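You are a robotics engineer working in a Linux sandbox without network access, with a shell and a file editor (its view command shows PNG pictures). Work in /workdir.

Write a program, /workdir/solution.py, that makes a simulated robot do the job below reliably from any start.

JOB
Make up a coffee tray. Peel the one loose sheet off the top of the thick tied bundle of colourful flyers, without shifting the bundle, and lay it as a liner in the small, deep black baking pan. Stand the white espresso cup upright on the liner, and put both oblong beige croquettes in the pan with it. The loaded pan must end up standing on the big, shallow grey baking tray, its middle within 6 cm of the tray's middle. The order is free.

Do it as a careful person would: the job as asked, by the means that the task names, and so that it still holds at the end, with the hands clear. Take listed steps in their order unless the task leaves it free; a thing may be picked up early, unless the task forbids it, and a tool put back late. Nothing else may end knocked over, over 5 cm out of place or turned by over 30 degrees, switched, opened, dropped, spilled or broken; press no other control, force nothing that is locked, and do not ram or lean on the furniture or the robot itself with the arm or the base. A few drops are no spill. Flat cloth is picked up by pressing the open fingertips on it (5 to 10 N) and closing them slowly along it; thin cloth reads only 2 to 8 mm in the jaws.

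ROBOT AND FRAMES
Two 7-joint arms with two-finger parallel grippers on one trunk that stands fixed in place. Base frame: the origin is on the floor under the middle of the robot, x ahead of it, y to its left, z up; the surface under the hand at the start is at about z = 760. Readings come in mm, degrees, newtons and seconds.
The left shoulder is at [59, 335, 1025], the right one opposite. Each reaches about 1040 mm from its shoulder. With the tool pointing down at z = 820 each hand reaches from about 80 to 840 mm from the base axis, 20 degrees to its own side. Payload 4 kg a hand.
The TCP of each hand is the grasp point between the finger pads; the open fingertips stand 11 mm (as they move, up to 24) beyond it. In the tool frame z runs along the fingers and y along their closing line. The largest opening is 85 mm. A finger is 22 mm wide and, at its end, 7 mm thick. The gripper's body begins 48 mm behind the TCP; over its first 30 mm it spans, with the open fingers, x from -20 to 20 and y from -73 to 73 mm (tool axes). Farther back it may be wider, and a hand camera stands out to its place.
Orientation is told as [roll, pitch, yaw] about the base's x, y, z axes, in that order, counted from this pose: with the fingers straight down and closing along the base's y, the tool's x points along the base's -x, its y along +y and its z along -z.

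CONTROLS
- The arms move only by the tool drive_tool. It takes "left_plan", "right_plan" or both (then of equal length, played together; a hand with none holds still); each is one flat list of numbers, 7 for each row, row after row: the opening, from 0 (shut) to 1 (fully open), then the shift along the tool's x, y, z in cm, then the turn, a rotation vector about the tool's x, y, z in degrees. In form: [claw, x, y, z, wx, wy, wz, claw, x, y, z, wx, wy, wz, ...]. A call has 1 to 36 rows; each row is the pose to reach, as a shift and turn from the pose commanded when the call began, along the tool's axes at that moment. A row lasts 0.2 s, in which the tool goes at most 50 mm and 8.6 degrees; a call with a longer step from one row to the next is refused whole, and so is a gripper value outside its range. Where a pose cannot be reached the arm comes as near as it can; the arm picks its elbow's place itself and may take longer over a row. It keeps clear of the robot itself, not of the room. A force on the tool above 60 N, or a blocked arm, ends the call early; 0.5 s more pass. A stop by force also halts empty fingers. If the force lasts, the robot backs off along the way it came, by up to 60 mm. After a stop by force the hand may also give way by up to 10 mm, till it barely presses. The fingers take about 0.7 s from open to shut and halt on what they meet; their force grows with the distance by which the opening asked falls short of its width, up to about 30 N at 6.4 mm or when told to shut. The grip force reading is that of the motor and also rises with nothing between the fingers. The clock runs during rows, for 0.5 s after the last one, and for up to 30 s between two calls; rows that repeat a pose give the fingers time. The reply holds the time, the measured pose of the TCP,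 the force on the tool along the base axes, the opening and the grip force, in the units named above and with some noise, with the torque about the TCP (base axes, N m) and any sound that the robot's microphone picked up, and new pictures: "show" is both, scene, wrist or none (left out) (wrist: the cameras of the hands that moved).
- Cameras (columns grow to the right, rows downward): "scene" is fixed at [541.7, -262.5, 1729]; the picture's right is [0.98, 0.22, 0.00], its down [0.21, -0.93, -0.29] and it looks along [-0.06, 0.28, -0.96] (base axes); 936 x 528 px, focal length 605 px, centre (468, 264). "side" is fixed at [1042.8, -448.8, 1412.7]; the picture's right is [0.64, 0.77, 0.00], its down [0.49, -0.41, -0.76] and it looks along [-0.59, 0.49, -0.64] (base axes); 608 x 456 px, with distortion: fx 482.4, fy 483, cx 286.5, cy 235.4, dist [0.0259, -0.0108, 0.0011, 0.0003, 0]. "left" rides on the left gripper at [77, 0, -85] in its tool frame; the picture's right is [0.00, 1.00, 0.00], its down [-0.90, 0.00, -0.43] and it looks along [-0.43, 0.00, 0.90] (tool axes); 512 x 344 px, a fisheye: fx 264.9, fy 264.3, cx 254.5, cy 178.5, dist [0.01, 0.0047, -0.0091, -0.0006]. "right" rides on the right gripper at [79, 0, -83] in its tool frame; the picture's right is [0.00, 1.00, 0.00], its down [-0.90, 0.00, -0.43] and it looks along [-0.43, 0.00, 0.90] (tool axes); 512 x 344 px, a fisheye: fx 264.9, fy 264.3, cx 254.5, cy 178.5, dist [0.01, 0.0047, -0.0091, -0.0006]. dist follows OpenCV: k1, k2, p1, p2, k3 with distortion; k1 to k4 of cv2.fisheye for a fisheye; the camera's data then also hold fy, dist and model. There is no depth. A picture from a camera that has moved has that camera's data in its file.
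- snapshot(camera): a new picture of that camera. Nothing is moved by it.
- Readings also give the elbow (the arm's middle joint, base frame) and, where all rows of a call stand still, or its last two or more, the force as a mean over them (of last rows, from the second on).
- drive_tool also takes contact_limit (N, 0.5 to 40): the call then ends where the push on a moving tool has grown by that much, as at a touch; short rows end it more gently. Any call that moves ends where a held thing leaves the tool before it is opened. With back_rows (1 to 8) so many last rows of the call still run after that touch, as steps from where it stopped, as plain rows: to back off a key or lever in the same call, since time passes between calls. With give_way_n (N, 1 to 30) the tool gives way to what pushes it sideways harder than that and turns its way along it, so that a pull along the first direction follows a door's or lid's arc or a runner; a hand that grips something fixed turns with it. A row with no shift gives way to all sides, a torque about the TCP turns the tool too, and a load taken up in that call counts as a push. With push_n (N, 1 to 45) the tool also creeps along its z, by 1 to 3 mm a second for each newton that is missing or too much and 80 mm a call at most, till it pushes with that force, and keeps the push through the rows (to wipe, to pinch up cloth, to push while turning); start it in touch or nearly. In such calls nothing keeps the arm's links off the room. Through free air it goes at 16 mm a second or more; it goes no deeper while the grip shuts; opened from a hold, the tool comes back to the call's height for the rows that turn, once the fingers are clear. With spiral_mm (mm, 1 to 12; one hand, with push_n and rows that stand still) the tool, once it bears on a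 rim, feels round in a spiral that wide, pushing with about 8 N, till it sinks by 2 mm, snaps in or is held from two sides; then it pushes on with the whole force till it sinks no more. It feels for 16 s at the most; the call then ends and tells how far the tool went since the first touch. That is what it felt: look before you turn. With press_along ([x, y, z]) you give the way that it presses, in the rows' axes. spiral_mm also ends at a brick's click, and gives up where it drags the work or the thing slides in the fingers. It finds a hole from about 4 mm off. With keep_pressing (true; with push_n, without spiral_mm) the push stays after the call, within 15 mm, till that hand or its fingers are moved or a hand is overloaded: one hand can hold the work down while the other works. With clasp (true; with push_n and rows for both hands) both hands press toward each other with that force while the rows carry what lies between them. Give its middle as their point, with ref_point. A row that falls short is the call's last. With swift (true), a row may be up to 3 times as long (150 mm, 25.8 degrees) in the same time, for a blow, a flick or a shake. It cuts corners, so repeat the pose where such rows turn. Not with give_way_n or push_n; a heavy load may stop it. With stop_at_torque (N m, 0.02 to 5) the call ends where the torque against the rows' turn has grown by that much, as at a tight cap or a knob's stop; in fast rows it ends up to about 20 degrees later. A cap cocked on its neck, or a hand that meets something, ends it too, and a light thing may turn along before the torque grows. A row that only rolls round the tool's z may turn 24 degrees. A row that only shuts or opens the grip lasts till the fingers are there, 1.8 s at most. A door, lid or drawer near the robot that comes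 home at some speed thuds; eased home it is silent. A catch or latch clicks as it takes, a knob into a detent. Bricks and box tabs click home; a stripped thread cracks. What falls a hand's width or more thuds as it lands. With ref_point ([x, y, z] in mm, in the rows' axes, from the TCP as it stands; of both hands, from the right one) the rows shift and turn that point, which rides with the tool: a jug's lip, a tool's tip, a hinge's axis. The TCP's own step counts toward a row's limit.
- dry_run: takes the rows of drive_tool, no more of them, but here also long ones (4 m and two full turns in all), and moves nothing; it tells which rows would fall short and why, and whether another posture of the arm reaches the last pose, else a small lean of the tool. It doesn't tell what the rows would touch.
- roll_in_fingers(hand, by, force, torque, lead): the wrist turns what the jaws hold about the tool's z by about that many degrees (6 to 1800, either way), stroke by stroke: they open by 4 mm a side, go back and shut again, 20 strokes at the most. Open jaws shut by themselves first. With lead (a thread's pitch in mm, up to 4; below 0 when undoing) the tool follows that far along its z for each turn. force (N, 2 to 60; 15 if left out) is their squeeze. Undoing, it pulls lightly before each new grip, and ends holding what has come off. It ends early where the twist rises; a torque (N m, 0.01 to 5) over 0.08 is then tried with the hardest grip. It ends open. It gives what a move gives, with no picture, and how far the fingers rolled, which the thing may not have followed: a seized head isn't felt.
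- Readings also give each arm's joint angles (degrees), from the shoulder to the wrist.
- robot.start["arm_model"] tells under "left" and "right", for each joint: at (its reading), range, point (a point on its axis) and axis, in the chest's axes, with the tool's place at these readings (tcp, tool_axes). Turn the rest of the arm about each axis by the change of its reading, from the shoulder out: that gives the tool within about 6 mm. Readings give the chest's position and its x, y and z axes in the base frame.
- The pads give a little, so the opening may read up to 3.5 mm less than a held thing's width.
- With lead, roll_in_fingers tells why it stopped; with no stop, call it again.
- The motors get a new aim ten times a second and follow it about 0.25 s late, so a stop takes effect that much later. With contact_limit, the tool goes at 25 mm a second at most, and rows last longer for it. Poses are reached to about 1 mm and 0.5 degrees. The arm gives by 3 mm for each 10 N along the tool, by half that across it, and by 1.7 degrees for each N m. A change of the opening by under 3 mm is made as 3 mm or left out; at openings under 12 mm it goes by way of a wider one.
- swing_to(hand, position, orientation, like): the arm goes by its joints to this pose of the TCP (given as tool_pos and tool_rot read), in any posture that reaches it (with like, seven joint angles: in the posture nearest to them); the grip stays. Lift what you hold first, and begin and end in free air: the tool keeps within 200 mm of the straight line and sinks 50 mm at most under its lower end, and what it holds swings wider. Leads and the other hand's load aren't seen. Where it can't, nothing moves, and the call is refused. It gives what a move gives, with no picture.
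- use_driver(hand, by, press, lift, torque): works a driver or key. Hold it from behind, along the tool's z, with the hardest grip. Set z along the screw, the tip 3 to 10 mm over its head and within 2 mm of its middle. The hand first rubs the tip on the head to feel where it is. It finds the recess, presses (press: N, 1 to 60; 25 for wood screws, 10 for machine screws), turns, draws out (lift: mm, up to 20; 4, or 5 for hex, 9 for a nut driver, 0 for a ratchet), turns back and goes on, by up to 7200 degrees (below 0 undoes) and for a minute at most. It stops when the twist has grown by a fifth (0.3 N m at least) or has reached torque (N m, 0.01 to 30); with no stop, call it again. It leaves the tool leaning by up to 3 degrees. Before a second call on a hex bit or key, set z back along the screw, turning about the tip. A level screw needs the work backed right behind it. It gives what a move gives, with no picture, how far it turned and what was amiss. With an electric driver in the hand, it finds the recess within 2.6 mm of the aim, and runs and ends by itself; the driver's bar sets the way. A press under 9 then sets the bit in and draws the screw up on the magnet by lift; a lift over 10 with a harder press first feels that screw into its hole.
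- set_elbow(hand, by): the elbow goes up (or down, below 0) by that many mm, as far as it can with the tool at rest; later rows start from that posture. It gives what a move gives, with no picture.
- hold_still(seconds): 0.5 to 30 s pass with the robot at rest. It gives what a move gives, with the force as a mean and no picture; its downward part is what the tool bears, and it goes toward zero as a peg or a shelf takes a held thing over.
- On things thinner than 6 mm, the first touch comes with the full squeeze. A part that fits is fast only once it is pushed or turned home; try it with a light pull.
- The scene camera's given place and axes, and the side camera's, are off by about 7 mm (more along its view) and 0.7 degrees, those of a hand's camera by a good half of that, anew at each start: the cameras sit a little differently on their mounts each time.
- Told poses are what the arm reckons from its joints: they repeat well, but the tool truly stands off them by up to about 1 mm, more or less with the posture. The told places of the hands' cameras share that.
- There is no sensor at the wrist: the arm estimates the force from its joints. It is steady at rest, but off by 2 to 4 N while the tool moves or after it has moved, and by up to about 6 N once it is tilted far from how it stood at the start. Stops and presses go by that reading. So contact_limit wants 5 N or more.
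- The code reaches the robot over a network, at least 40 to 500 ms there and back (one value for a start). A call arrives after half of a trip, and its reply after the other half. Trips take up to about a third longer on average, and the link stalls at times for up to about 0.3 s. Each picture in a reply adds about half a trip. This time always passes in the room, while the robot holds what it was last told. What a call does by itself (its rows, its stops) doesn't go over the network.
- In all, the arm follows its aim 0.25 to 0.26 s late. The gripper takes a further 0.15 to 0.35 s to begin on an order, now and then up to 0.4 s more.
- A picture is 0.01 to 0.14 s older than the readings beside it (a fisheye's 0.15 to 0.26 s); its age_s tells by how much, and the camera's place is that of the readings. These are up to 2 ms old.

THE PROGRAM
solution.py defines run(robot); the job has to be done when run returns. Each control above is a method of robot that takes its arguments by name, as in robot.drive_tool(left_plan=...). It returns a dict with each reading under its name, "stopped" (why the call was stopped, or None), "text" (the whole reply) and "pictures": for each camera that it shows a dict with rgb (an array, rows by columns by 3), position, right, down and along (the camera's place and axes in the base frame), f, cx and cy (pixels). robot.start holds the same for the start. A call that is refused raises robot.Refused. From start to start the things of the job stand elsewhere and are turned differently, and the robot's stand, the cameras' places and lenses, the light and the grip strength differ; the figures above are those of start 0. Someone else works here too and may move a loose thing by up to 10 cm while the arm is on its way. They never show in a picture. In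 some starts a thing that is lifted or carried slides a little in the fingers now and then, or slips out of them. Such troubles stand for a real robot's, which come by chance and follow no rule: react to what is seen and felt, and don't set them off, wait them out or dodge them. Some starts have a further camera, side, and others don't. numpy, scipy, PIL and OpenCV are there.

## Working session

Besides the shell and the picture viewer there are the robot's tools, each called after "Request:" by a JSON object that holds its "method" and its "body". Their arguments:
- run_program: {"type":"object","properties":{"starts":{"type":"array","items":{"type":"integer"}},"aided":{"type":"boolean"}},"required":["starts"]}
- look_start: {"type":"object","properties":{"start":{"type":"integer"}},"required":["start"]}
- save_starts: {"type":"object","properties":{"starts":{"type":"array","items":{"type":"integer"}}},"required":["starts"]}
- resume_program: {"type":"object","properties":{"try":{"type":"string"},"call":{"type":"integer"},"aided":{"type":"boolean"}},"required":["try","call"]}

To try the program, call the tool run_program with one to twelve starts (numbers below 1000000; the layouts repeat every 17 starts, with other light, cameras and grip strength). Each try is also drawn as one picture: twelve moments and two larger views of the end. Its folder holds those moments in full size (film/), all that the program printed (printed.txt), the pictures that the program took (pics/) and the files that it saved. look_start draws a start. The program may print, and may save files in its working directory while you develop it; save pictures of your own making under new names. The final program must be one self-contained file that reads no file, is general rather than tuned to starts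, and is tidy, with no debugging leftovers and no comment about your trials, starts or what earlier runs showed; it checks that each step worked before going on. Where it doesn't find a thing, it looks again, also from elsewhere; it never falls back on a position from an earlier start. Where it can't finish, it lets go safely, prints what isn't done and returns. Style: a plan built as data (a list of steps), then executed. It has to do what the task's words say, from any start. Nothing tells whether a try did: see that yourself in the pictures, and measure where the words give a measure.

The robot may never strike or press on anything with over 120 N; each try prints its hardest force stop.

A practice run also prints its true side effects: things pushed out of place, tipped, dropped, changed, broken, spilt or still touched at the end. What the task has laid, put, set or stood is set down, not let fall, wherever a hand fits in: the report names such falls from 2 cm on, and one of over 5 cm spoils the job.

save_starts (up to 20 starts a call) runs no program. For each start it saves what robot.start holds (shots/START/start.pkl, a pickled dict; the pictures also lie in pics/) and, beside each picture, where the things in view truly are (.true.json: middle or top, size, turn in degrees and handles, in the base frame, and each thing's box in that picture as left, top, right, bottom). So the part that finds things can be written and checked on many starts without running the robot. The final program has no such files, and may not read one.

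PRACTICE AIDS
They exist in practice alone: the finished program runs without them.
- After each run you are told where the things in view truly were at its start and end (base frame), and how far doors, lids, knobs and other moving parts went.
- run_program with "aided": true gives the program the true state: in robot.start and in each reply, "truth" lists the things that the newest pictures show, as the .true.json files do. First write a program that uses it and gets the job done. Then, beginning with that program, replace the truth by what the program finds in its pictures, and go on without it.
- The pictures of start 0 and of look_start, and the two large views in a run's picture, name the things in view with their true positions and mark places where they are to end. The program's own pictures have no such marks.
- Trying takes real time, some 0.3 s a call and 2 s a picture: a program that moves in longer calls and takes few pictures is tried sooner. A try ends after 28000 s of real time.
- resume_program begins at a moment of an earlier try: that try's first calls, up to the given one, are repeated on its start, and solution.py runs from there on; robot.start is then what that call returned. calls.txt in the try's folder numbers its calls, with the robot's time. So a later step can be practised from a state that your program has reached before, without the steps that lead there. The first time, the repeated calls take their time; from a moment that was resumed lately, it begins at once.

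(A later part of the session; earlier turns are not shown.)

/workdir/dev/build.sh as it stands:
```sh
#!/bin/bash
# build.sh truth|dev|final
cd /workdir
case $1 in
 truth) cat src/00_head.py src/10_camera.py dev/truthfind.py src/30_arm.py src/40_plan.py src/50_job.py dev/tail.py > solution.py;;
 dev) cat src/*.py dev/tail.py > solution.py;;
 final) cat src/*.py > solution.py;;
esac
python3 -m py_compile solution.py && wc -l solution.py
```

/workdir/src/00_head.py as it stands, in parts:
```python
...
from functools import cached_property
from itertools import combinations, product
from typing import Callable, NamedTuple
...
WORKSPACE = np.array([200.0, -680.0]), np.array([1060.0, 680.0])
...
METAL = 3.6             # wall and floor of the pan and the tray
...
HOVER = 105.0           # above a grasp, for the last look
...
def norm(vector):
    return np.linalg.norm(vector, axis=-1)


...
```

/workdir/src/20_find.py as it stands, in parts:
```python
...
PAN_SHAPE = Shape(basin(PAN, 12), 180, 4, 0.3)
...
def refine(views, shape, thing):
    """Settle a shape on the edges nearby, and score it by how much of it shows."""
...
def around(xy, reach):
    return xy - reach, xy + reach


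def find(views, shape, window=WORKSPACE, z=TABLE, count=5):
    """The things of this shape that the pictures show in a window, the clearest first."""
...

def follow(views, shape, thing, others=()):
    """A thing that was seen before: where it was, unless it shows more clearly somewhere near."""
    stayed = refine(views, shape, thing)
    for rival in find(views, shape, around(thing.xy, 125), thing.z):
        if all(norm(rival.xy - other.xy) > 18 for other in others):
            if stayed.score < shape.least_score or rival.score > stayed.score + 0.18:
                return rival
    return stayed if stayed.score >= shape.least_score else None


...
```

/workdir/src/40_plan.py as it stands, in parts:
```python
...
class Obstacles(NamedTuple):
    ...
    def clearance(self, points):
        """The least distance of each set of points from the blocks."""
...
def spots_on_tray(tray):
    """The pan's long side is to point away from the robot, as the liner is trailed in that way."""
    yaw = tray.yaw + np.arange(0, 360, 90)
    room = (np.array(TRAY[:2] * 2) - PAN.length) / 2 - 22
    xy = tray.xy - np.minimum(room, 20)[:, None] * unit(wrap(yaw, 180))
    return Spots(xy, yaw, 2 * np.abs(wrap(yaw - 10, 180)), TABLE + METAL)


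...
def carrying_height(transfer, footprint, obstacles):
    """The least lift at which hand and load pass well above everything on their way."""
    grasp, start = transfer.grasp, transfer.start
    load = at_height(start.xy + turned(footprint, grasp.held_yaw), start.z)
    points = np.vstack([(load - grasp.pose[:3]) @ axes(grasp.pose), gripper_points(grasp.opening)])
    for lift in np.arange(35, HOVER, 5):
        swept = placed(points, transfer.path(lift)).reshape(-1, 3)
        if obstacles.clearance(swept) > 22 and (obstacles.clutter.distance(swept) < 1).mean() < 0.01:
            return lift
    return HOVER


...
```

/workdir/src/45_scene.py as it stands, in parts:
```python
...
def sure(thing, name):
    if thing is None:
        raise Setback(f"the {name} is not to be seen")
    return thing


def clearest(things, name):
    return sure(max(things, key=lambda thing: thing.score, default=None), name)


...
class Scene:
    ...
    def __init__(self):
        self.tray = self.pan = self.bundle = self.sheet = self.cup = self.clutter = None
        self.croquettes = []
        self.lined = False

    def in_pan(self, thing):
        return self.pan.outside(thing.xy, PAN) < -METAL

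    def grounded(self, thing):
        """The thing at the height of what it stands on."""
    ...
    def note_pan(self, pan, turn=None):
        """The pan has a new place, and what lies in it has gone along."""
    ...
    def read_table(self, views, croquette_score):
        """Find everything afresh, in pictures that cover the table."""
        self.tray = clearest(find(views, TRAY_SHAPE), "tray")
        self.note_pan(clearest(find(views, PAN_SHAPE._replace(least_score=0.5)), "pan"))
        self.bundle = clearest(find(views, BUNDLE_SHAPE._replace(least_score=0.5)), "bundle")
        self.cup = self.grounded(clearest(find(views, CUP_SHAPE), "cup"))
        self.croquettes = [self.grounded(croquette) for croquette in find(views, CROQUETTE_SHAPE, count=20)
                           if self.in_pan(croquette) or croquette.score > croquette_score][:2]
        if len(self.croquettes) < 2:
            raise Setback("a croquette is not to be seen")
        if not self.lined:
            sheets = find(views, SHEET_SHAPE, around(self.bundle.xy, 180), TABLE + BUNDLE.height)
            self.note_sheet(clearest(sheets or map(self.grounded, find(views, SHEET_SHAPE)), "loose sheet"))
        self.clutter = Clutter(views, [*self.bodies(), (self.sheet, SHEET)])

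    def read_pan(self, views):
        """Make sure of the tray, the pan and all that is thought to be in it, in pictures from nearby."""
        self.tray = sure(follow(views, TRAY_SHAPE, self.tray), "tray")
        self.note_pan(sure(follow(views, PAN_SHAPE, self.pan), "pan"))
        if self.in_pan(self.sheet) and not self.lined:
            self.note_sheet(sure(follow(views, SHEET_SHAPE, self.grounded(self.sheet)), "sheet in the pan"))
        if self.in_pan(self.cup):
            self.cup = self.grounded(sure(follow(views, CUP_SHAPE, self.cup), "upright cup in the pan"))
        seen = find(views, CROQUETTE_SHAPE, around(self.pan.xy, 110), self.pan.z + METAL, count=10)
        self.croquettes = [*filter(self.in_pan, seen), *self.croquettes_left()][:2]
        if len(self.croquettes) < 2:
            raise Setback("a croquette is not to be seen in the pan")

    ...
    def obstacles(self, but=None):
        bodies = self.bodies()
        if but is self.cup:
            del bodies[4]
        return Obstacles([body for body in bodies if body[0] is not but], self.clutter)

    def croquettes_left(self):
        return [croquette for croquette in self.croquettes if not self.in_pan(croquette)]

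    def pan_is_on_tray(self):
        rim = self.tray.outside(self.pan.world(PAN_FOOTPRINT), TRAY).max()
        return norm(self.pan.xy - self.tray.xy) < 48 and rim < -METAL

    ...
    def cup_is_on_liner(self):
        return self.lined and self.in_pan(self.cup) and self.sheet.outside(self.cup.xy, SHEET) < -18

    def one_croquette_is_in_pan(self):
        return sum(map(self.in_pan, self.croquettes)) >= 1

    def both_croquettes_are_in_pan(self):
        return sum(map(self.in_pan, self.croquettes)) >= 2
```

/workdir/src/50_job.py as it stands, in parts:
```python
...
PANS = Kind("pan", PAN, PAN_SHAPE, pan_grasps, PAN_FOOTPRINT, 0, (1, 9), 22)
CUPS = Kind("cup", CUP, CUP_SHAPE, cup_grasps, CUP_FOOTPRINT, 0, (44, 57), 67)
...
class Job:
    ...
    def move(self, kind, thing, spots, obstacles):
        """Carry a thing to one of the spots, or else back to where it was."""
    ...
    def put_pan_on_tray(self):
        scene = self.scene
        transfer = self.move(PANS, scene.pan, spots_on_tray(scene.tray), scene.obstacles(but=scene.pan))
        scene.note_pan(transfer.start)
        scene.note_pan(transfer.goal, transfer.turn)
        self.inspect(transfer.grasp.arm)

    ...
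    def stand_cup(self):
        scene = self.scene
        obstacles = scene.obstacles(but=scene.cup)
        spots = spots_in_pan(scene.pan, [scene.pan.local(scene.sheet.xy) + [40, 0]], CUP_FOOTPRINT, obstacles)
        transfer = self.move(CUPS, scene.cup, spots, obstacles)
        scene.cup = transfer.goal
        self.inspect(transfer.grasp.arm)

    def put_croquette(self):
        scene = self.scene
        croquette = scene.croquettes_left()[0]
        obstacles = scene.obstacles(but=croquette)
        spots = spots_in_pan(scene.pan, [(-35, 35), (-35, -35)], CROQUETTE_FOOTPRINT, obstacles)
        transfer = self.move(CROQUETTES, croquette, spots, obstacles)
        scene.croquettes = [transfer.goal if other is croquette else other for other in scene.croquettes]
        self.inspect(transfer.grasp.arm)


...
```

View /workdir/dev/s.jpg

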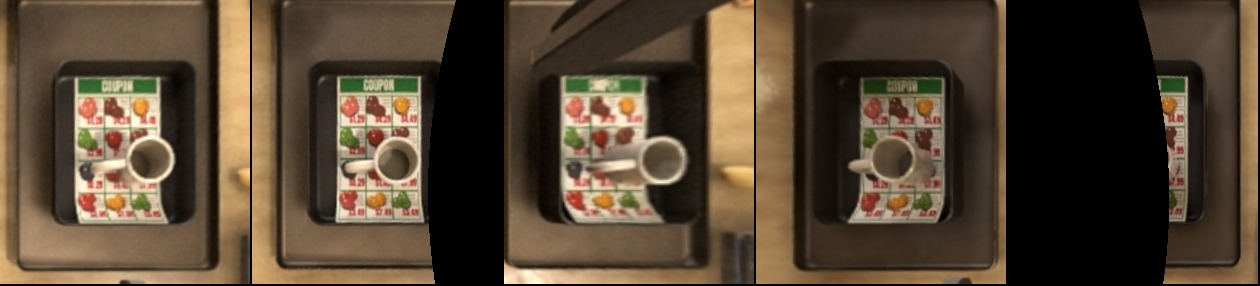

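```bash
cd /workdir; python3 - <<'E'
def sub(p,*pairs):
    s=open(p).read()
    for a,b in pairs:
        assert s.count(a)==1,(p,a,s.count(a)); s=s.replace(a,b)
    open(p,'w').write(s)
sub('src/20_find.py',
('''def follow(views, shape, thing, others=()):
    """A thing that was seen before: where it was, unless it shows more clearly somewhere near."""
    stayed = refine(views, shape, thing)
    for rival in find(views, shape, around(thing.xy, 125), thing.z):''',
'''def follow(views, shape, thing, others=(), window=None):
    """A thing that was seen before: where it was, unless it shows more clearly somewhere near."""
    stayed = refine(views, shape, thing)
    for rival in find(views, shape, window or around(thing.xy, 125), thing.z):'''))
sub('src/40_plan.py',
("for lift in np.arange(35, HOVER, 5):","for lift in np.arange(30, HOVER, 3):"),
("obstacles.clearance(swept) > 22","obstacles.clearance(swept) > 16"),
("The least lift at which hand and load pass well above","The least lift at which hand and load pass above"))
sub('src/45_scene.py',
('''        self.lined = False

''','''        self.lined = False
        # What has slipped out and fallen into its place does not count as set down there.
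        self.pan_is_set = self.cup_is_set = False
        self.croquette_spots = []

'''),
('''        self.note_pan(clearest(find(views, PAN_SHAPE._replace(least_score=0.5)), "pan"))
''','''        if self.pan is None:
            self.note_pan(clearest(find(views, PAN_SHAPE._replace(least_score=0.5)), "pan"))
        else:
            self.note_pan(sure(follow(views, PAN_SHAPE, self.pan, window=WORKSPACE), "pan"))
'''),
("*self.croquettes_left()][:2]","*filterfalse(self.in_pan, self.croquettes)][:2]"),
('''        return [croquette for croquette in self.croquettes if not self.in_pan(croquette)]
''','''        inside = sorted(filter(self.in_pan, self.croquettes),
                        key=lambda croquette: min((norm(croquette.xy - spot) for spot in self.croquette_spots), default=0))
        return [*inside[len(self.croquette_spots):], *filterfalse(self.in_pan, self.croquettes)]
'''),
("return norm(self.pan.xy - self.tray.xy) < 48 and rim < -METAL","return self.pan_is_set and norm(self.pan.xy - self.tray.xy) < 48 and rim < -METAL"),
("return self.lined and self.in_pan(self.cup) and","return self.cup_is_set and self.in_pan(self.cup) and"),
("return sum(map(self.in_pan, self.croquettes)) >= 1","return len(self.croquettes_left()) < 2"),
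("return sum(map(self.in_pan, self.croquettes)) >= 2","return not self.croquettes_left()"))
sub('src/00_head.py',("from itertools import combinations, product","from itertools import combinations, filterfalse, product"))
sub('src/50_job.py',
('''        transfer = self.move(PANS, scene.pan, spots_on_tray(scene.tray), scene.obstacles(but=scene.pan))
''','''        scene.pan_is_set = False
        transfer = self.move(PANS, scene.pan, spots_on_tray(scene.tray), scene.obstacles(but=scene.pan))
        scene.pan_is_set = True
'''),
('''        transfer = self.move(CUPS, scene.cup, spots, obstacles)
        scene.cup = transfer.goal
''','''        scene.cup_is_set = False
        transfer = self.move(CUPS, scene.cup, spots, obstacles)
        scene.cup, scene.cup_is_set = transfer.goal, True
'''),
('''        scene.croquettes = [transfer.goal if other is croquette else other for other in scene.croquettes]
''','''        scene.croquettes = [transfer.goal if other is croquette else other for other in scene.croquettes]
        scene.croquette_spots.append(transfer.goal.xy)
'''))
E
dev/build.sh dev
```

```text
1424 solution.py
```

Request:
{"method": "run_program", "body": {"starts": [47,55,59,60,61,62,63,64,65,66,67,68], "aided": true}}

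```text
start 47: the program ran to its end; ended at 358 s after 167 calls; force stops 0; side effects: none; picture: runs/027_start47/film.png
truly, at the start (base frame, mm): coupon flyer middle [400.0, -220.0, 816.0], its own corners [[356.0, -325.0, 816.0], [465.0, -314.0, 816.0], [444.0, -115.0, 816.0], [335.0, -126.0, 816.0]], 100% lying open; baking pan middle [410.0, 240.0, 780.0], turned 0.0 degrees; espresso cup middle [426.0, 4.0, 785.0], turned 103.0 degrees; croquette middle [627.0, -140.0, 771.0], turned -101.0 degrees; croquette middle [721.0, -241.0, 773.0], turned -94.0 degrees; baking tray middle [687.0, 49.0, 770.0], turned 0.0 degrees; tied bundle of flyers middle [420.0, -220.0, 788.0], turned 0.0 degrees; flour canister middle [750.0, 400.0, 815.0], turned 90.0 degrees; tortilla press lever middle [646.0, 540.0, 806.0], turned to -0.0 degrees (shut 0.0, open 105.0); tortilla press middle [628.0, 540.0, 795.0], turned 90.0 degrees; table rag middle [383.0, 523.0, 764.0], its own corners [[320.0, 586.0, 761.0], [319.0, 579.0, 762.0], [323.0, 580.0, 764.0], [331.0, 584.0, 765.0]], 29% lying open; kitchen scale tare button middle [716.0, -385.0, 779.0], slid to -0.0 (shut 0.0, open 2.0); kitchen scale middle [630.0, -440.0, 769.0], turned 90.0 degrees; oil dish middle [780.0, -350.0, 778.0], turned -90.0 degrees; pastry brush middle [865.0, -240.0, 766.0], turned -90.0 degrees
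truly, at the end (base frame, mm): coupon flyer middle [664.0, 46.0, 771.0], its own corners [[569.0, 100.0, 790.0], [569.0, -9.0, 789.0], [763.0, -8.0, 768.0], [762.0, 102.0, 768.0]], 100% lying open; baking pan middle [666.0, 49.0, 784.0], turned 90.0 degrees; espresso cup middle [714.0, 64.0, 793.0], turned 65.0 degrees; croquette middle [624.0, 15.0, 779.0], turned -117.0 degrees; croquette middle [623.0, 90.0, 780.0], turned -121.0 degrees; baking tray middle [687.0, 49.0, 770.0], turned 0.0 degrees; table rag middle [383.0, 523.0, 764.0], its own corners [[320.0, 586.0, 761.0], [319.0, 579.0, 762.0], [323.0, 580.0, 764.0], [331.0, 584.0, 765.0]], 29% lying open; tortilla press lever middle [646.0, 540.0, 806.0], turned to -0.0 degrees (shut 0.0, open 105.0); tortilla press middle [628.0, 540.0, 795.0], turned 90.0 degrees; kitchen scale middle [630.0, -440.0, 769.0], turned 90.0 degrees; tied bundle of flyers middle [420.0, -220.0, 788.0], turned 0.0 degrees; kitchen scale tare button middle [716.0, -385.0, 779.0], slid to -0.0 (shut 0.0, open 2.0); flour canister middle [750.0, 400.0, 815.0], turned 90.0 degrees
truly, parts that move: tortilla press lever turns from 0 (shut) to 105 (open) degrees: -0 at the start, -0 to -0 on the way, -0 at the end; kitchen scale tare button slides from 0 (shut) to 2 (open) mm: -0 at the start, -0 to -0 on the way, -0 at the end; citrus press lever turns from 0 (shut) to 105 (open) degrees: -0 at the start, -0 to -0 on the way, -0 at the end
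put the pan on the tray: the left camera cannot get above [410. 241.]

start 55: the program ran to its end; ended at 286 s after 138 calls; force stops 0; side effects: none; picture: runs/027_start55/film.png
truly, at the start (base frame, mm): coupon flyer middle [500.0, -270.0, 816.0], its own corners [[456.0, -375.0, 816.0], [565.0, -364.0, 816.0], [544.0, -165.0, 816.0], [435.0, -176.0, 816.0]], 100% lying open; baking pan middle [494.0, 258.0, 780.0], turned 9.0 degrees; espresso cup middle [499.0, -45.0, 785.0], turned 63.0 degrees; croquette middle [571.0, -437.0, 771.0], turned -157.0 degrees; croquette middle [743.0, -188.0, 773.0], turned 152.0 degrees; baking tray middle [787.0, -1.0, 770.0], turned 0.0 degrees; tied bundle of flyers middle [520.0, -270.0, 788.0], turned 0.0 degrees; table rag middle [483.0, 473.0, 764.0], its own corners [[420.0, 536.0, 761.0], [419.0, 529.0, 762.0], [423.0, 529.0, 764.0], [431.0, 534.0, 765.0]], 29% lying open; flour canister middle [850.0, 350.0, 815.0], turned 90.0 degrees; tortilla press lever middle [746.0, 490.0, 806.0], turned to -0.0 degrees (shut 0.0, open 105.0); tortilla press middle [728.0, 490.0, 795.0], turned 90.0 degrees; kitchen scale middle [730.0, -490.0, 769.0], turned 90.0 degrees
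truly, at the end (base frame, mm): coupon flyer middle [760.0, -1.0, 771.0], its own corners [[665.0, 55.0, 791.0], [665.0, -55.0, 790.0], [859.0, -56.0, 768.0], [859.0, 54.0, 768.0]], 100% lying open; baking pan middle [762.0, -2.0, 784.0], turned -90.0 degrees; espresso cup middle [801.0, 13.0, 793.0], turned 59.0 degrees; croquette middle [721.0, -33.0, 779.0], turned 163.0 degrees; croquette middle [722.0, 25.0, 781.0], turned -165.0 degrees; baking tray middle [787.0, -1.0, 770.0], turned 0.0 degrees; table rag middle [483.0, 473.0, 764.0], its own corners [[420.0, 536.0, 761.0], [419.0, 529.0, 762.0], [423.0, 529.0, 764.0], [431.0, 534.0, 765.0]], 29% lying open; tied bundle of flyers middle [520.0, -270.0, 788.0], turned 0.0 degrees; tortilla press middle [728.0, 490.0, 795.0], turned 90.0 degrees; tortilla press lever middle [746.0, 490.0, 806.0], turned to -0.0 degrees (shut 0.0, open 105.0); kitchen scale middle [730.0, -490.0, 769.0], turned 90.0 degrees
truly, parts that move: tortilla press lever turns from 0 (shut) to 105 (open) degrees: -0 at the start, -0 to -0 on the way, -0 at the end; kitchen scale tare button slides from 0 (shut) to 2 (open) mm: -0 at the start, -0 to -0 on the way, -0 at the end; citrus press lever turns from 0 (shut) to 105 (open) degrees: -0 at the start, -0 to -0 on the way, -0 at the end

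start 59: the program ran to its end; ended at 288 s after 137 calls; force stops 0; side effects: none; picture: runs/027_start59/film.png
truly, at the start (base frame, mm): coupon flyer middle [450.0, -220.0, 816.0], its own corners [[406.0, -325.0, 816.0], [515.0, -314.0, 816.0], [494.0, -115.0, 816.0], [385.0, -126.0, 816.0]], 100% lying open; baking pan middle [431.0, 208.0, 780.0], turned 91.0 degrees; espresso cup middle [494.0, -3.0, 785.0], turned 175.0 degrees; croquette middle [772.0, -228.0, 771.0], turned 66.0 degrees; croquette middle [703.0, -139.0, 773.0], turned -43.0 degrees; baking tray middle [737.0, 50.0, 770.0], turned 0.0 degrees; tied bundle of flyers middle [470.0, -220.0, 788.0], turned 0.0 degrees; table rag middle [433.0, 523.0, 764.0], its own corners [[370.0, 586.0, 761.0], [369.0, 579.0, 762.0], [373.0, 580.0, 764.0], [381.0, 584.0, 765.0]], 29% lying open; tortilla press lever middle [696.0, 540.0, 806.0], turned to -0.0 degrees (shut 0.0, open 105.0); flour canister middle [800.0, 400.0, 815.0], turned 90.0 degrees; tortilla press middle [678.0, 540.0, 795.0], turned 90.0 degrees
truly, at the end (base frame, mm): coupon flyer middle [711.0, 48.0, 771.0], its own corners [[617.0, 103.0, 791.0], [617.0, -7.0, 791.0], [810.0, -7.0, 768.0], [810.0, 103.0, 768.0]], 100% lying open; baking pan middle [714.0, 47.0, 784.0], turned 90.0 degrees; espresso cup middle [734.0, 46.0, 793.0], turned 179.0 degrees; croquette middle [675.0, 86.0, 779.0], turned -2.0 degrees; croquette middle [673.0, 7.0, 781.0], turned -89.0 degrees; baking tray middle [737.0, 50.0, 770.0], turned 0.0 degrees; table rag middle [433.0, 523.0, 764.0], its own corners [[370.0, 586.0, 761.0], [369.0, 579.0, 762.0], [373.0, 580.0, 764.0], [381.0, 584.0, 765.0]], 29% lying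 open; tied bundle of flyers middle [470.0, -220.0, 788.0], turned 0.0 degrees; tortilla press lever middle [696.0, 540.0, 806.0], turned to -0.0 degrees (shut 0.0, open 105.0); tortilla press middle [678.0, 540.0, 795.0], turned 90.0 degrees; kitchen scale middle [680.0, -440.0, 769.0], turned 90.0 degrees
truly, parts that move: tortilla press lever turns from 0 (shut) to 105 (open) degrees: -0 at the start, -0 to -0 on the way, -0 at the end; kitchen scale tare button slides from 0 (shut) to 2 (open) mm: -0 at the start, -0 to -0 on the way, -0 at the end; citrus press lever turns from 0 (shut) to 105 (open) degrees: -0 at the start, -0 to -0 on the way, -0 at the end

start 60: the program ran to its end; ended at 280 s after 138 calls; force stops 0; side effects: none; picture: runs/027_start60/film.png
truly, at the start (base frame, mm): coupon flyer middle [450.0, -220.0, 816.0], its own corners [[406.0, -325.0, 816.0], [515.0, -314.0, 816.0], [494.0, -115.0, 816.0], [385.0, -126.0, 816.0]], 100% lying open; baking pan middle [460.0, 240.0, 780.0], turned 0.0 degrees; espresso cup middle [460.0, 70.0, 785.0], turned 88.0 degrees; croquette middle [703.0, -307.0, 771.0], turned -52.0 degrees; croquette middle [764.0, -148.0, 773.0], turned -116.0 degrees; baking tray middle [707.0, 106.0, 770.0], turned 87.0 degrees; tied bundle of flyers middle [470.0, -220.0, 788.0], turned 0.0 degrees; table rag middle [433.0, 523.0, 764.0], its own corners [[370.0, 586.0, 761.0], [369.0, 579.0, 762.0], [373.0, 579.0, 764.0], [381.0, 584.0, 765.0]], 29% lying open; tortilla press lever middle [696.0, 540.0, 806.0], turned to -0.0 degrees (shut 0.0, open 105.0); tortilla press middle [678.0, 540.0, 795.0], turned 90.0 degrees; flour canister middle [800.0, 400.0, 815.0], turned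 90.0 degrees
truly, at the end (base frame, mm): coupon flyer middle [695.0, 109.0, 771.0], its own corners [[605.0, 173.0, 787.0], [599.0, 63.0, 795.0], [789.0, 46.0, 768.0], [798.0, 156.0, 768.0]], 100% lying open; baking pan middle [698.0, 106.0, 784.0], turned -93.0 degrees; espresso cup middle [719.0, 125.0, 793.0], turned 115.0 degrees; croquette middle [651.0, 139.0, 779.0], turned 10.0 degrees; croquette middle [665.0, 74.0, 781.0], turned -122.0 degrees; baking tray middle [707.0, 106.0, 770.0], turned 87.0 degrees; table rag middle [433.0, 523.0, 764.0], its own corners [[370.0, 586.0, 761.0], [369.0, 579.0, 762.0], [373.0, 579.0, 764.0], [381.0, 584.0, 765.0]], 29% lying open; tied bundle of flyers middle [470.0, -220.0, 788.0], turned 0.0 degrees; tortilla press lever middle [696.0, 540.0, 806.0], turned to -0.0 degrees (shut 0.0, open 105.0); tortilla press middle [678.0, 540.0, 795.0], turned 90.0 degrees; kitchen scale middle [680.0, -440.0, 769.0], turned 90.0 degrees
truly, parts that move: tortilla press lever turns from 0 (shut) to 105 (open) degrees: -0 at the start, -0 to -0 on the way, -0 at the end; kitchen scale tare button slides from 0 (shut) to 2 (open) mm: -0 at the start, -0 to -0 on the way, -0 at the end; citrus press lever turns from 0 (shut) to 105 (open) degrees: -0 at the start, -0 to -0 on the way, -0 at the end

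start 61: the program ran to its end; ended at 419 s after 184 calls; force stops 0; side effects: none; picture: runs/027_start61/film.png
truly, at the start (base frame, mm): coupon flyer middle [450.0, -270.0, 816.0], its own corners [[406.0, -375.0, 816.0], [515.0, -364.0, 816.0], [494.0, -165.0, 816.0], [385.0, -176.0, 816.0]], 100% lying open; baking pan middle [471.0, 296.0, 780.0], turned 93.0 degrees; espresso cup middle [474.0, -85.0, 785.0], turned -9.0 degrees; croquette middle [663.0, -341.0, 771.0], turned -110.0 degrees; croquette middle [706.0, -201.0, 773.0], turned -112.0 degrees; baking tray middle [737.0, -1.0, 770.0], turned 0.0 degrees; tied bundle of flyers middle [470.0, -270.0, 788.0], turned 0.0 degrees; table rag middle [433.0, 473.0, 764.0], its own corners [[370.0, 536.0, 761.0], [369.0, 529.0, 762.0], [373.0, 529.0, 764.0], [381.0, 534.0, 765.0]], 29% lying open; flour canister middle [800.0, 350.0, 815.0], turned 90.0 degrees; tortilla press lever middle [696.0, 490.0, 806.0], turned to -0.0 degrees (shut 0.0, open 105.0); tortilla press middle [678.0, 490.0, 795.0], turned 90.0 degrees
truly, at the end (base frame, mm): coupon flyer middle [716.0, 0.0, 771.0], its own corners [[621.0, 54.0, 791.0], [622.0, -56.0, 791.0], [815.0, -55.0, 768.0], [815.0, 55.0, 768.0]], 100% lying open; baking pan middle [718.0, 0.0, 784.0], turned -90.0 degrees; espresso cup middle [768.0, 15.0, 793.0], turned 62.0 degrees; croquette middle [678.0, 39.0, 779.0], turned -178.0 degrees; croquette middle [677.0, -29.0, 780.0], turned -119.0 degrees; baking tray middle [737.0, -1.0, 770.0], turned 0.0 degrees; table rag middle [433.0, 473.0, 764.0], its own corners [[370.0, 536.0, 761.0], [369.0, 529.0, 762.0], [373.0, 529.0, 764.0], [381.0, 534.0, 765.0]], 29%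 lying open; tied bundle of flyers middle [470.0, -270.0, 788.0], turned 0.0 degrees; tortilla press lever middle [696.0, 490.0, 806.0], turned to -0.0 degrees (shut 0.0, open 105.0); tortilla press middle [678.0, 490.0, 795.0], turned 90.0 degrees; kitchen scale middle [680.0, -490.0, 769.0], turned 90.0 degrees
truly, parts that move: tortilla press lever turns from 0 (shut) to 105 (open) degrees: -0 at the start, -0 to -0 on the way, -0 at the end; kitchen scale tare button slides from 0 (shut) to 2 (open) mm: -0 at the start, -0 to -0 on the way, -0 at the end; citrus press lever turns from 0 (shut) to 105 (open) degrees: -0 at the start, -0 to -0 on the way, -0 at the end
put the pan on the tray: left arm: stopped in row 5 (left hand): the held thing left the tool; the commanded pose is now the measured one

start 62: the program ran to its end; ended at 306 s after 152 calls; force stops 0; side effects: none; picture: runs/027_start62/film.png
truly, at the start (base frame, mm): coupon flyer middle [450.0, -220.0, 816.0], its own corners [[406.0, -325.0, 816.0], [515.0, -314.0, 816.0], [494.0, -115.0, 816.0], [385.0, -126.0, 816.0]], 100% lying open; baking pan middle [527.0, 325.0, 780.0], turned 79.0 degrees; espresso cup middle [501.0, -34.0, 785.0], turned 91.0 degrees; croquette middle [754.0, -295.0, 771.0], turned 82.0 degrees; croquette middle [681.0, -166.0, 773.0], turned -43.0 degrees; baking tray middle [737.0, 49.0, 770.0], turned 0.0 degrees; tied bundle of flyers middle [470.0, -220.0, 788.0], turned 0.0 degrees; table rag middle [433.0, 523.0, 764.0], its own corners [[370.0, 586.0, 761.0], [369.0, 579.0, 762.0], [373.0, 579.0, 764.0], [381.0, 584.0, 765.0]], 29% lying open; kitchen scale tare button middle [766.0, -385.0, 779.0], slid to -0.0 (shut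 0.0, open 2.0); kitchen scale middle [680.0, -440.0, 769.0], turned 90.0 degrees; flour canister middle [800.0, 400.0, 815.0], turned 90.0 degrees; tortilla press lever middle [696.0, 540.0, 806.0], turned to -0.0 degrees (shut 0.0, open 105.0); oil dish middle [830.0, -350.0, 778.0], turned -90.0 degrees
truly, at the end (base frame, mm): coupon flyer middle [715.0, 49.0, 772.0], its own corners [[620.0, 104.0, 791.0], [620.0, -6.0, 793.0], [814.0, -5.0, 768.0], [813.0, 105.0, 768.0]], 100% lying open; baking pan middle [717.0, 49.0, 784.0], turned 90.0 degrees; espresso cup middle [757.0, 67.0, 793.0], turned 93.0 degrees; croquette middle [686.0, 18.0, 779.0], turned 75.0 degrees; croquette middle [681.0, 82.0, 780.0], turned 48.0 degrees; baking tray middle [737.0, 49.0, 770.0], turned 0.0 degrees; table rag middle [433.0, 523.0, 764.0], its own corners [[370.0, 586.0, 761.0], [369.0, 579.0, 762.0], [373.0, 579.0, 764.0], [381.0, 584.0, 765.0]], 29% lying open; tied bundle of flyers middle [470.0, -220.0, 788.0], turned 0.0 degrees; tortilla press lever middle [696.0, 540.0, 806.0], turned to -0.0 degrees (shut 0.0, open 105.0); tortilla press middle [678.0, 540.0, 795.0], turned 90.0 degrees; kitchen scale middle [680.0, -440.0, 769.0], turned 90.0 degrees
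truly, parts that move: kitchen scale tare button slides from 0 (shut) to 2 (open) mm: -0 at the start, -0 to -0 on the way, -0 at the end; tortilla press lever turns from 0 (shut) to 105 (open) degrees: -0 at the start, -0 to -0 on the way, -0 at the end; citrus press lever turns from 0 (shut) to 105 (open) degrees: -0 at the start, -0 to -0 on the way, -0 at the end

start 63: the program ran to its end; ended at 279 s after 138 calls; force stops 0; side effects: none; picture: runs/027_start63/film.png
truly, at the start (base frame, mm): coupon flyer middle [400.0, -270.0, 816.0], its own corners [[356.0, -375.0, 816.0], [465.0, -364.0, 816.0], [444.0, -165.0, 816.0], [335.0, -176.0, 816.0]], 100% lying open; baking pan middle [387.0, 155.0, 780.0], turned 90.0 degrees; espresso cup middle [415.0, -24.0, 785.0], turned 106.0 degrees; croquette middle [667.0, -208.0, 771.0], turned -73.0 degrees; croquette middle [689.0, -351.0, 773.0], turned 119.0 degrees; baking tray middle [687.0, -1.0, 770.0], turned 0.0 degrees; tied bundle of flyers middle [420.0, -270.0, 788.0], turned 0.0 degrees; kitchen scale middle [630.0, -490.0, 769.0], turned 90.0 degrees; kitchen scale tare button middle [716.0, -435.0, 779.0], slid to -0.0 (shut 0.0, open 2.0); oil dish middle [780.0, -400.0, 778.0], turned -90.0 degrees; flour canister middle [750.0, 350.0, 815.0], turned 90.0 degrees; pastry brush middle [865.0, -290.0, 766.0], turned -90.0 degrees; tortilla press lever middle [646.0, 490.0, 806.0], turned to -0.0 degrees (shut 0.0, open 105.0); table rag middle [383.0, 473.0, 764.0], its own corners [[320.0, 536.0, 761.0], [319.0, 529.0, 762.0], [323.0, 530.0, 764.0], [331.0, 534.0, 765.0]], 29% lying open; tortilla press middle [628.0, 490.0, 795.0], turned 90.0 degrees; plantain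 chunk middle [896.0, -467.0, 787.0], turned -90.0 degrees
truly, at the end (base frame, mm): coupon flyer middle [665.0, -3.0, 771.0], its own corners [[570.0, 52.0, 789.0], [570.0, -57.0, 789.0], [764.0, -58.0, 768.0], [763.0, 52.0, 768.0]], 100% lying open; baking pan middle [667.0, -2.0, 784.0], turned 90.0 degrees; espresso cup middle [698.0, 15.0, 793.0], turned 120.0 degrees; croquette middle [625.0, -33.0, 779.0], turned -107.0 degrees; croquette middle [626.0, 35.0, 781.0], turned -134.0 degrees; baking tray middle [687.0, -1.0, 770.0], turned 0.0 degrees; table rag middle [383.0, 473.0, 764.0], its own corners [[320.0, 536.0, 761.0], [319.0, 529.0, 762.0], [323.0, 530.0, 764.0], [331.0, 534.0, 765.0]], 29% lying open; tied bundle of flyers middle [420.0, -270.0, 788.0], turned 0.0 degrees; tortilla press lever middle [646.0, 490.0, 806.0], turned to -0.0 degrees (shut 0.0, open 105.0); tortilla press middle [628.0, 490.0, 795.0], turned 90.0 degrees; kitchen scale middle [630.0, -490.0, 769.0], turned 90.0 degrees; kitchen scale tare button middle [716.0, -435.0, 779.0], slid to -0.0 (shut 0.0, open 2.0); corn mill crank middle [649.0, 770.0, 850.0], turned to -0.0 degrees (shut 0.0, open 360.0); flour canister middle [750.0, 350.0, 815.0], turned 90.0 degrees
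truly, parts that move: kitchen scale tare button slides from 0 (shut) to 2 (open) mm: -0 at the start, -0 to -0 on the way, -0 at the end; tortilla press lever turns from 0 (shut) to 105 (open) degrees: -0 at the start, -0 to -0 on the way, -0 at the end; corn mill crank turns from 0 (shut) to 360 (open) degrees: -0 at the start, -0 to -0 on the way, -0 at the end; citrus press lever turns from 0 (shut) to 105 (open) degrees: -0 at the start, -0 to -0 on the way, -0 at the end

start 64: the program ran to its end; ended at 318 s after 139 calls; force stops 0; side effects: none; picture: runs/027_start64/film.png
truly, at the start (base frame, mm): coupon flyer middle [400.0, -220.0, 816.0], its own corners [[356.0, -325.0, 816.0], [465.0, -314.0, 816.0], [444.0, -115.0, 816.0], [335.0, -126.0, 816.0]], 100% lying open; baking pan middle [410.0, 240.0, 780.0], turned 0.0 degrees; espresso cup middle [426.0, 4.0, 785.0], turned 103.0 degrees; croquette middle [627.0, -140.0, 771.0], turned -101.0 degrees; croquette middle [721.0, -241.0, 773.0], turned -94.0 degrees; baking tray middle [687.0, 49.0, 770.0], turned 0.0 degrees; tied bundle of flyers middle [420.0, -220.0, 788.0], turned 0.0 degrees; kitchen scale tare button middle [716.0, -385.0, 779.0], slid to -0.0 (shut 0.0, open 2.0); kitchen scale middle [630.0, -440.0, 769.0], turned 90.0 degrees; flour canister middle [750.0, 400.0, 815.0], turned 90.0 degrees; oil dish middle [780.0, -350.0, 778.0], turned -90.0 degrees; tortilla press lever middle [646.0, 540.0, 806.0], turned to -0.0 degrees (shut 0.0, open 105.0); table rag middle [383.0, 523.0, 764.0], its own corners [[320.0, 586.0, 761.0], [319.0, 579.0, 762.0], [323.0, 580.0, 764.0], [331.0, 584.0, 765.0]], 29% lying open; tortilla press middle [628.0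, 540.0, 795.0], turned 90.0 degrees; pastry brush middle [865.0, -240.0, 766.0], turned -90.0 degrees
truly, at the end (base frame, mm): coupon flyer middle [669.0, 50.0, 771.0], its own corners [[571.0, 96.0, 790.0], [575.0, -13.0, 776.0], [765.0, 2.0, 768.0], [764.0, 112.0, 768.0]], 100% lying open; baking pan middle [668.0, 49.0, 784.0], turned 90.0 degrees; espresso cup middle [701.0, 66.0, 793.0], turned 124.0 degrees; croquette middle [627.0, 17.0, 779.0], turned -119.0 degrees; croquette middle [626.0, 95.0, 780.0], turned -135.0 degrees; baking tray middle [687.0, 49.0, 770.0], turned 0.0 degrees; table rag middle [383.0, 523.0, 764.0], its own corners [[320.0, 586.0, 761.0], [319.0, 579.0, 762.0], [323.0, 580.0, 764.0], [331.0, 584.0, 765.0]], 29% lying open; tortilla press lever middle [646.0, 540.0, 806.0], turned to -0.0 degrees (shut 0.0, open 105.0); tortilla press middle [628.0, 540.0, 795.0], turned 90.0 degrees; kitchen scale middle [630.0, -440.0, 769.0], turned 90.0 degrees; tied bundle of flyers middle [420.0, -220.0, 788.0], turned 0.0 degrees; kitchen scale tare button middle [716.0, -385.0, 779.0], slid to -0.0 (shut 0.0, open 2.0); flour canister middle [750.0, 400.0, 815.0], turned 90.0 degrees
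truly, parts that move: kitchen scale tare button slides from 0 (shut) to 2 (open) mm: -0 at the start, -0 to -0 on the way, -0 at the end; tortilla press lever turns from 0 (shut) to 105 (open) degrees: -0 at the start, -0 to -0 on the way, -0 at the end; citrus press lever turns from 0 (shut) to 105 (open) degrees: -0 at the start, -0 to -0 on the way, -0 at the end

start 65: the program ran to its end; ended at 274 s after 137 calls; force stops 0; side effects: none; picture: runs/027_start65/film.png
truly, at the start (base frame, mm): coupon flyer middle [400.0, -270.0, 816.0], its own corners [[356.0, -375.0, 816.0], [465.0, -364.0, 816.0], [444.0, -165.0, 816.0], [335.0, -176.0, 816.0]], 100% lying open; baking pan middle [452.0, 268.0, 780.0], turned 62.0 degrees; espresso cup middle [372.0, -61.0, 785.0], turned -117.0 degrees; croquette middle [642.0, -344.0, 771.0], turned -23.0 degrees; croquette middle [627.0, -223.0, 773.0], turned -74.0 degrees; baking tray middle [687.0, 0.0, 770.0], turned 0.0 degrees; tied bundle of flyers middle [420.0, -270.0, 788.0], turned 0.0 degrees; flour canister middle [750.0, 350.0, 815.0], turned 90.0 degrees; tortilla press lever middle [646.0, 490.0, 806.0], turned to -0.0 degrees (shut 0.0, open 105.0); tortilla press middle [628.0, 490.0, 795.0], turned 90.0 degrees; table rag middle [383.0, 473.0, 764.0], its own corners [[320.0, 536.0, 761.0], [319.0, 529.0, 762.0], [323.0, 530.0, 764.0], [331.0, 534.0, 765.0]], 29% lying open
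truly, at the end (base frame, mm): coupon flyer middle [665.0, 0.0, 772.0], its own corners [[571.0, 56.0, 791.0], [571.0, -54.0, 794.0], [764.0, -56.0, 768.0], [765.0, 54.0, 768.0]], 100% lying open; baking pan middle [668.0, 1.0, 784.0], turned 90.0 degrees; espresso cup middle [699.0, -16.0, 793.0], turned -120.0 degrees; croquette middle [638.0, 28.0, 779.0], turned -48.0 degrees; croquette middle [626.0, -29.0, 781.0], turned -29.0 degrees; baking tray middle [687.0, 0.0, 770.0], turned 0.0 degrees; table rag middle [383.0, 473.0, 764.0], its own corners [[320.0, 536.0, 761.0], [319.0, 529.0, 762.0], [323.0, 530.0, 764.0], [331.0, 534.0, 765.0]], 29% lying open; tied bundle of flyers middle [420.0, -270.0, 788.0], turned 0.0 degrees; tortilla press lever middle [646.0, 490.0, 806.0], turned to -0.0 degrees (shut 0.0, open 105.0); tortilla press middle [628.0, 490.0, 795.0], turned 90.0 degrees; kitchen scale middle [630.0, -490.0, 769.0], turned 90.0 degrees; kitchen scale tare button middle [716.0, -435.0, 779.0], slid to -0.0 (shut 0.0, open 2.0); corn mill crank middle [649.0, 770.0, 850.0], turned to -0.0 degrees (shut 0.0, open 360.0); flour canister middle [750.0, 350.0, 815.0], turned 90.0 degrees
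truly, parts that move: tortilla press lever turns from 0 (shut) to 105 (open) degrees: -0 at the start, -0 to -0 on the way, -0 at the end; corn mill crank turns from 0 (shut) to 360 (open) degrees: -0 at the start, -0 to -0 on the way, -0 at the end; kitchen scale tare button slides from 0 (shut) to 2 (open) mm: -0 at the start, -0 to -0 on the way, -0 at the end; citrus press lever turns from 0 (shut) to 105 (open) degrees: -0 at the start, -0 to -0 on the way, -0 at the end

start 66: the program ran to its end; ended at 313 s after 138 calls; force stops 0; side effects: none; picture: runs/027_start66/film.png
truly, at the start (base frame, mm): coupon flyer middle [400.0, -170.0, 816.0], its own corners [[356.0, -275.0, 816.0], [465.0, -264.0, 816.0], [444.0, -65.0, 816.0], [335.0, -76.0, 816.0]], 100% lying open; baking pan middle [531.0, 364.0, 780.0], turned 17.0 degrees; espresso cup middle [385.0, 80.0, 785.0], turned -114.0 degrees; croquette middle [755.0, -196.0, 771.0], turned 170.0 degrees; croquette middle [644.0, -85.0, 773.0], turned 179.0 degrees; baking tray middle [687.0, 99.0, 770.0], turned 0.0 degrees; tied bundle of flyers middle [420.0, -170.0, 788.0], turned 0.0 degrees; kitchen scale tare button middle [716.0, -335.0, 779.0], slid to -0.0 (shut 0.0, open 2.0); kitchen scale middle [630.0, -390.0, 769.0], turned 90.0 degrees; table rag middle [383.0, 573.0, 764.0], its own corners [[320.0, 636.0, 761.0], [319.0, 629.0, 762.0], [323.0, 630.0, 764.0], [331.0, 634.0, 765.0]], 29% lying open; oil dish middle [780.0, -300.0, 778.0], turned -90.0 degrees; flour canister middle [750.0, 450.0, 815.0], turned 90.0 degrees; tortilla press lever middle [646.0, 590.0, 806.0], turned to -0.0 degrees (shut 0.0, open 105.0); pastry brush middle [865.0, -190.0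, 766.0], turned -90.0 degrees; tortilla press middle [628.0, 590.0, 795.0], turned 90.0 degrees
truly, at the end (base frame, mm): coupon flyer middle [660.0, 99.0, 771.0], its own corners [[565.0, 154.0, 790.0], [565.0, 44.0, 789.0], [759.0, 44.0, 768.0], [759.0, 154.0, 768.0]], 100% lying open; baking pan middle [662.0, 98.0, 784.0], turned 90.0 degrees; espresso cup middle [691.0, 82.0, 793.0], turned -121.0 degrees; croquette middle [621.0, 128.0, 779.0], turned -167.0 degrees; croquette middle [623.0, 68.0, 781.0], turned -179.0 degrees; baking tray middle [687.0, 99.0, 770.0], turned 0.0 degrees; table rag middle [383.0, 573.0, 764.0], its own corners [[320.0, 636.0, 761.0], [319.0, 629.0, 762.0], [323.0, 630.0, 764.0], [331.0, 634.0, 765.0]], 29% lying open; tortilla press lever middle [646.0, 590.0, 806.0], turned to -0.0 degrees (shut 0.0, open 105.0); kitchen scale middle [630.0, -390.0, 769.0], turned 90.0 degrees; tortilla press middle [628.0, 590.0, 795.0], turned 90.0 degrees; tied bundle of flyers middle [420.0, -170.0, 788.0], turned 0.0 degrees; flour canister middle [750.0, 450.0, 815.0], turned 90.0 degrees; kitchen scale tare button middle [716.0, -335.0, 779.0], slid to -0.0 (shut 0.0, open 2.0)
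truly, parts that move: kitchen scale tare button slides from 0 (shut) to 2 (open) mm: -0 at the start, -0 to -0 on the way, -0 at the end; tortilla press lever turns from 0 (shut) to 105 (open) degrees: -0 at the start, -0 to -0 on the way, -0 at the end; citrus press lever turns from 0 (shut) to 105 (open) degrees: -0 at the start, -0 to -0 on the way, -0 at the end

start 67: the program ran to its end; ended at 309 s after 138 calls; force stops 0; side effects: none; picture: runs/027_start67/film.png
truly, at the start (base frame, mm): coupon flyer middle [450.0, -270.0, 816.0], its own corners [[406.0, -375.0, 816.0], [515.0, -364.0, 816.0], [494.0, -165.0, 816.0], [385.0, -176.0, 816.0]], 100% lying open; baking pan middle [460.0, 190.0, 780.0], turned 0.0 degrees; espresso cup middle [457.0, 7.0, 785.0], turned -173.0 degrees; croquette middle [507.0, -436.0, 771.0], turned -19.0 degrees; croquette middle [756.0, -235.0, 773.0], turned -71.0 degrees; baking tray middle [707.0, 40.0, 770.0], turned -94.0 degrees; tied bundle of flyers middle [470.0, -270.0, 788.0], turned 0.0 degrees; table rag middle [433.0, 473.0, 764.0], its own corners [[370.0, 536.0, 761.0], [369.0, 529.0, 762.0], [373.0, 529.0, 764.0], [381.0, 534.0, 765.0]], 29% lying open; tortilla press lever middle [696.0, 490.0, 806.0], turned to -0.0 degrees (shut 0.0, open 105.0); flour canister middle [800.0, 350.0, 815.0], turned 90.0 degrees; tortilla press middle [678.0, 490.0, 795.0], turned 90.0 degrees; kitchen scale middle [680.0, -490.0, 769.0], turned 90.0 degrees; kitchen scale tare button middle [766.0, -435.0, 779.0], slid to -0.0 (shut 0.0, open 2.0)
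truly, at the end (base frame, mm): coupon flyer middle [698.0, 42.0, 771.0], its own corners [[607.0, 104.0, 789.0], [600.0, -6.0, 787.0], [792.0, -21.0, 768.0], [800.0, 89.0, 768.0]], 100% lying open; baking pan middle [700.0, 40.0, 784.0], turned 87.0 degrees; espresso cup middle [723.0, 34.0, 793.0], turned -170.0 degrees; croquette middle [661.0, 73.0, 779.0], turned -37.0 degrees; croquette middle [645.0, 1.0, 781.0], turned -17.0 degrees; baking tray middle [707.0, 40.0, 770.0], turned -94.0 degrees; table rag middle [433.0, 473.0, 764.0], its own corners [[370.0, 536.0, 761.0], [369.0, 529.0, 762.0], [373.0, 529.0, 764.0], [381.0, 534.0, 765.0]], 29% lying open; tied bundle of flyers middle [470.0, -270.0, 788.0], turned 0.0 degrees; tortilla press lever middle [696.0, 490.0, 806.0], turned to -0.0 degrees (shut 0.0, open 105.0); tortilla press middle [678.0, 490.0, 795.0], turned 90.0 degrees; kitchen scale middle [680.0, -490.0, 769.0], turned 90.0 degrees
truly, parts that move: tortilla press lever turns from 0 (shut) to 105 (open) degrees: -0 at the start, -0 to -0 on the way, -0 at the end; kitchen scale tare button slides from 0 (shut) to 2 (open) mm: -0 at the start, -0 to -0 on the way, -0 at the end; citrus press lever turns from 0 (shut) to 105 (open) degrees: -0 at the start, -0 to -0 on the way, -0 at the end

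start 68: the program ran to its end; ended at 298 s after 137 calls; force stops 0; side effects: none; picture: runs/027_start68/film.png
truly, at the start (base frame, mm): coupon flyer middle [450.0, -270.0, 816.0], its own corners [[406.0, -375.0, 816.0], [515.0, -364.0, 816.0], [494.0, -165.0, 816.0], [385.0, -176.0, 816.0]], 100% lying open; baking pan middle [428.0, 153.0, 780.0], turned -92.0 degrees; espresso cup middle [484.0, -81.0, 785.0], turned -168.0 degrees; croquette middle [722.0, -239.0, 771.0], turned 177.0 degrees; croquette middle [752.0, -171.0, 773.0], turned -9.0 degrees; baking tray middle [719.0, 87.0, 770.0], turned -97.0 degrees; tied bundle of flyers middle [470.0, -270.0, 788.0], turned 0.0 degrees; table rag middle [433.0, 473.0, 764.0], its own corners [[370.0, 536.0, 761.0], [369.0, 529.0, 762.0], [373.0, 529.0, 764.0], [381.0, 534.0, 765.0]], 29% lying open; tortilla press lever middle [696.0, 490.0, 806.0], turned to -0.0 degrees (shut 0.0, open 105.0); tortilla press middle [678.0, 490.0, 795.0], turned 90.0 degrees; flour canister middle [800.0, 350.0, 815.0], turned 90.0 degrees; kitchen scale tare button middle [766.0, -435.0, 779.0], slid to -0.0 (shut 0.0, open 2.0); kitchen scale middle [680.0, -490.0, 769.0], turned 90.0 degrees
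truly, at the end (base frame, mm): coupon flyer middle [711.0, 86.0, 771.0], its own corners [[623.0, 152.0, 788.0], [611.0, 42.0, 790.0], [804.0, 21.0, 768.0], [816.0, 130.0, 768.0]], 100% lying open; baking pan middle [714.0, 87.0, 784.0], turned -96.0 degrees; espresso cup middle [737.0, 90.0, 793.0], turned 159.0 degrees; croquette middle [668.0, 132.0, 779.0], turned -173.0 degrees; croquette middle [670.0, 55.0, 780.0], turned 8.0 degrees; baking tray middle [719.0, 87.0, 770.0], turned -97.0 degrees; table rag middle [433.0, 473.0, 764.0], its own corners [[370.0, 536.0, 761.0], [369.0, 529.0, 762.0], [373.0, 529.0, 764.0], [381.0, 534.0, 765.0]], 29% lying open; tied bundle of flyers middle [470.0, -270.0, 788.0], turned 0.0 degrees; tortilla press lever middle [696.0, 490.0, 806.0], turned to -0.0 degrees (shut 0.0, open 105.0); tortilla press middle [678.0, 490.0, 795.0], turned 90.0 degrees; kitchen scale middle [680.0, -490.0, 769.0], turned 90.0 degrees
truly, parts that move: tortilla press lever turns from 0 (shut) to 105 (open) degrees: -0 at the start, -0 to -0 on the way, -0 at the end; kitchen scale tare button slides from 0 (shut) to 2 (open) mm: -0 at the start, -0 to -0 on the way, -0 at the end; citrus press lever turns from 0 (shut) to 105 (open) degrees: -0 at the start, -0 to -0 on the way, -0 at the end
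```

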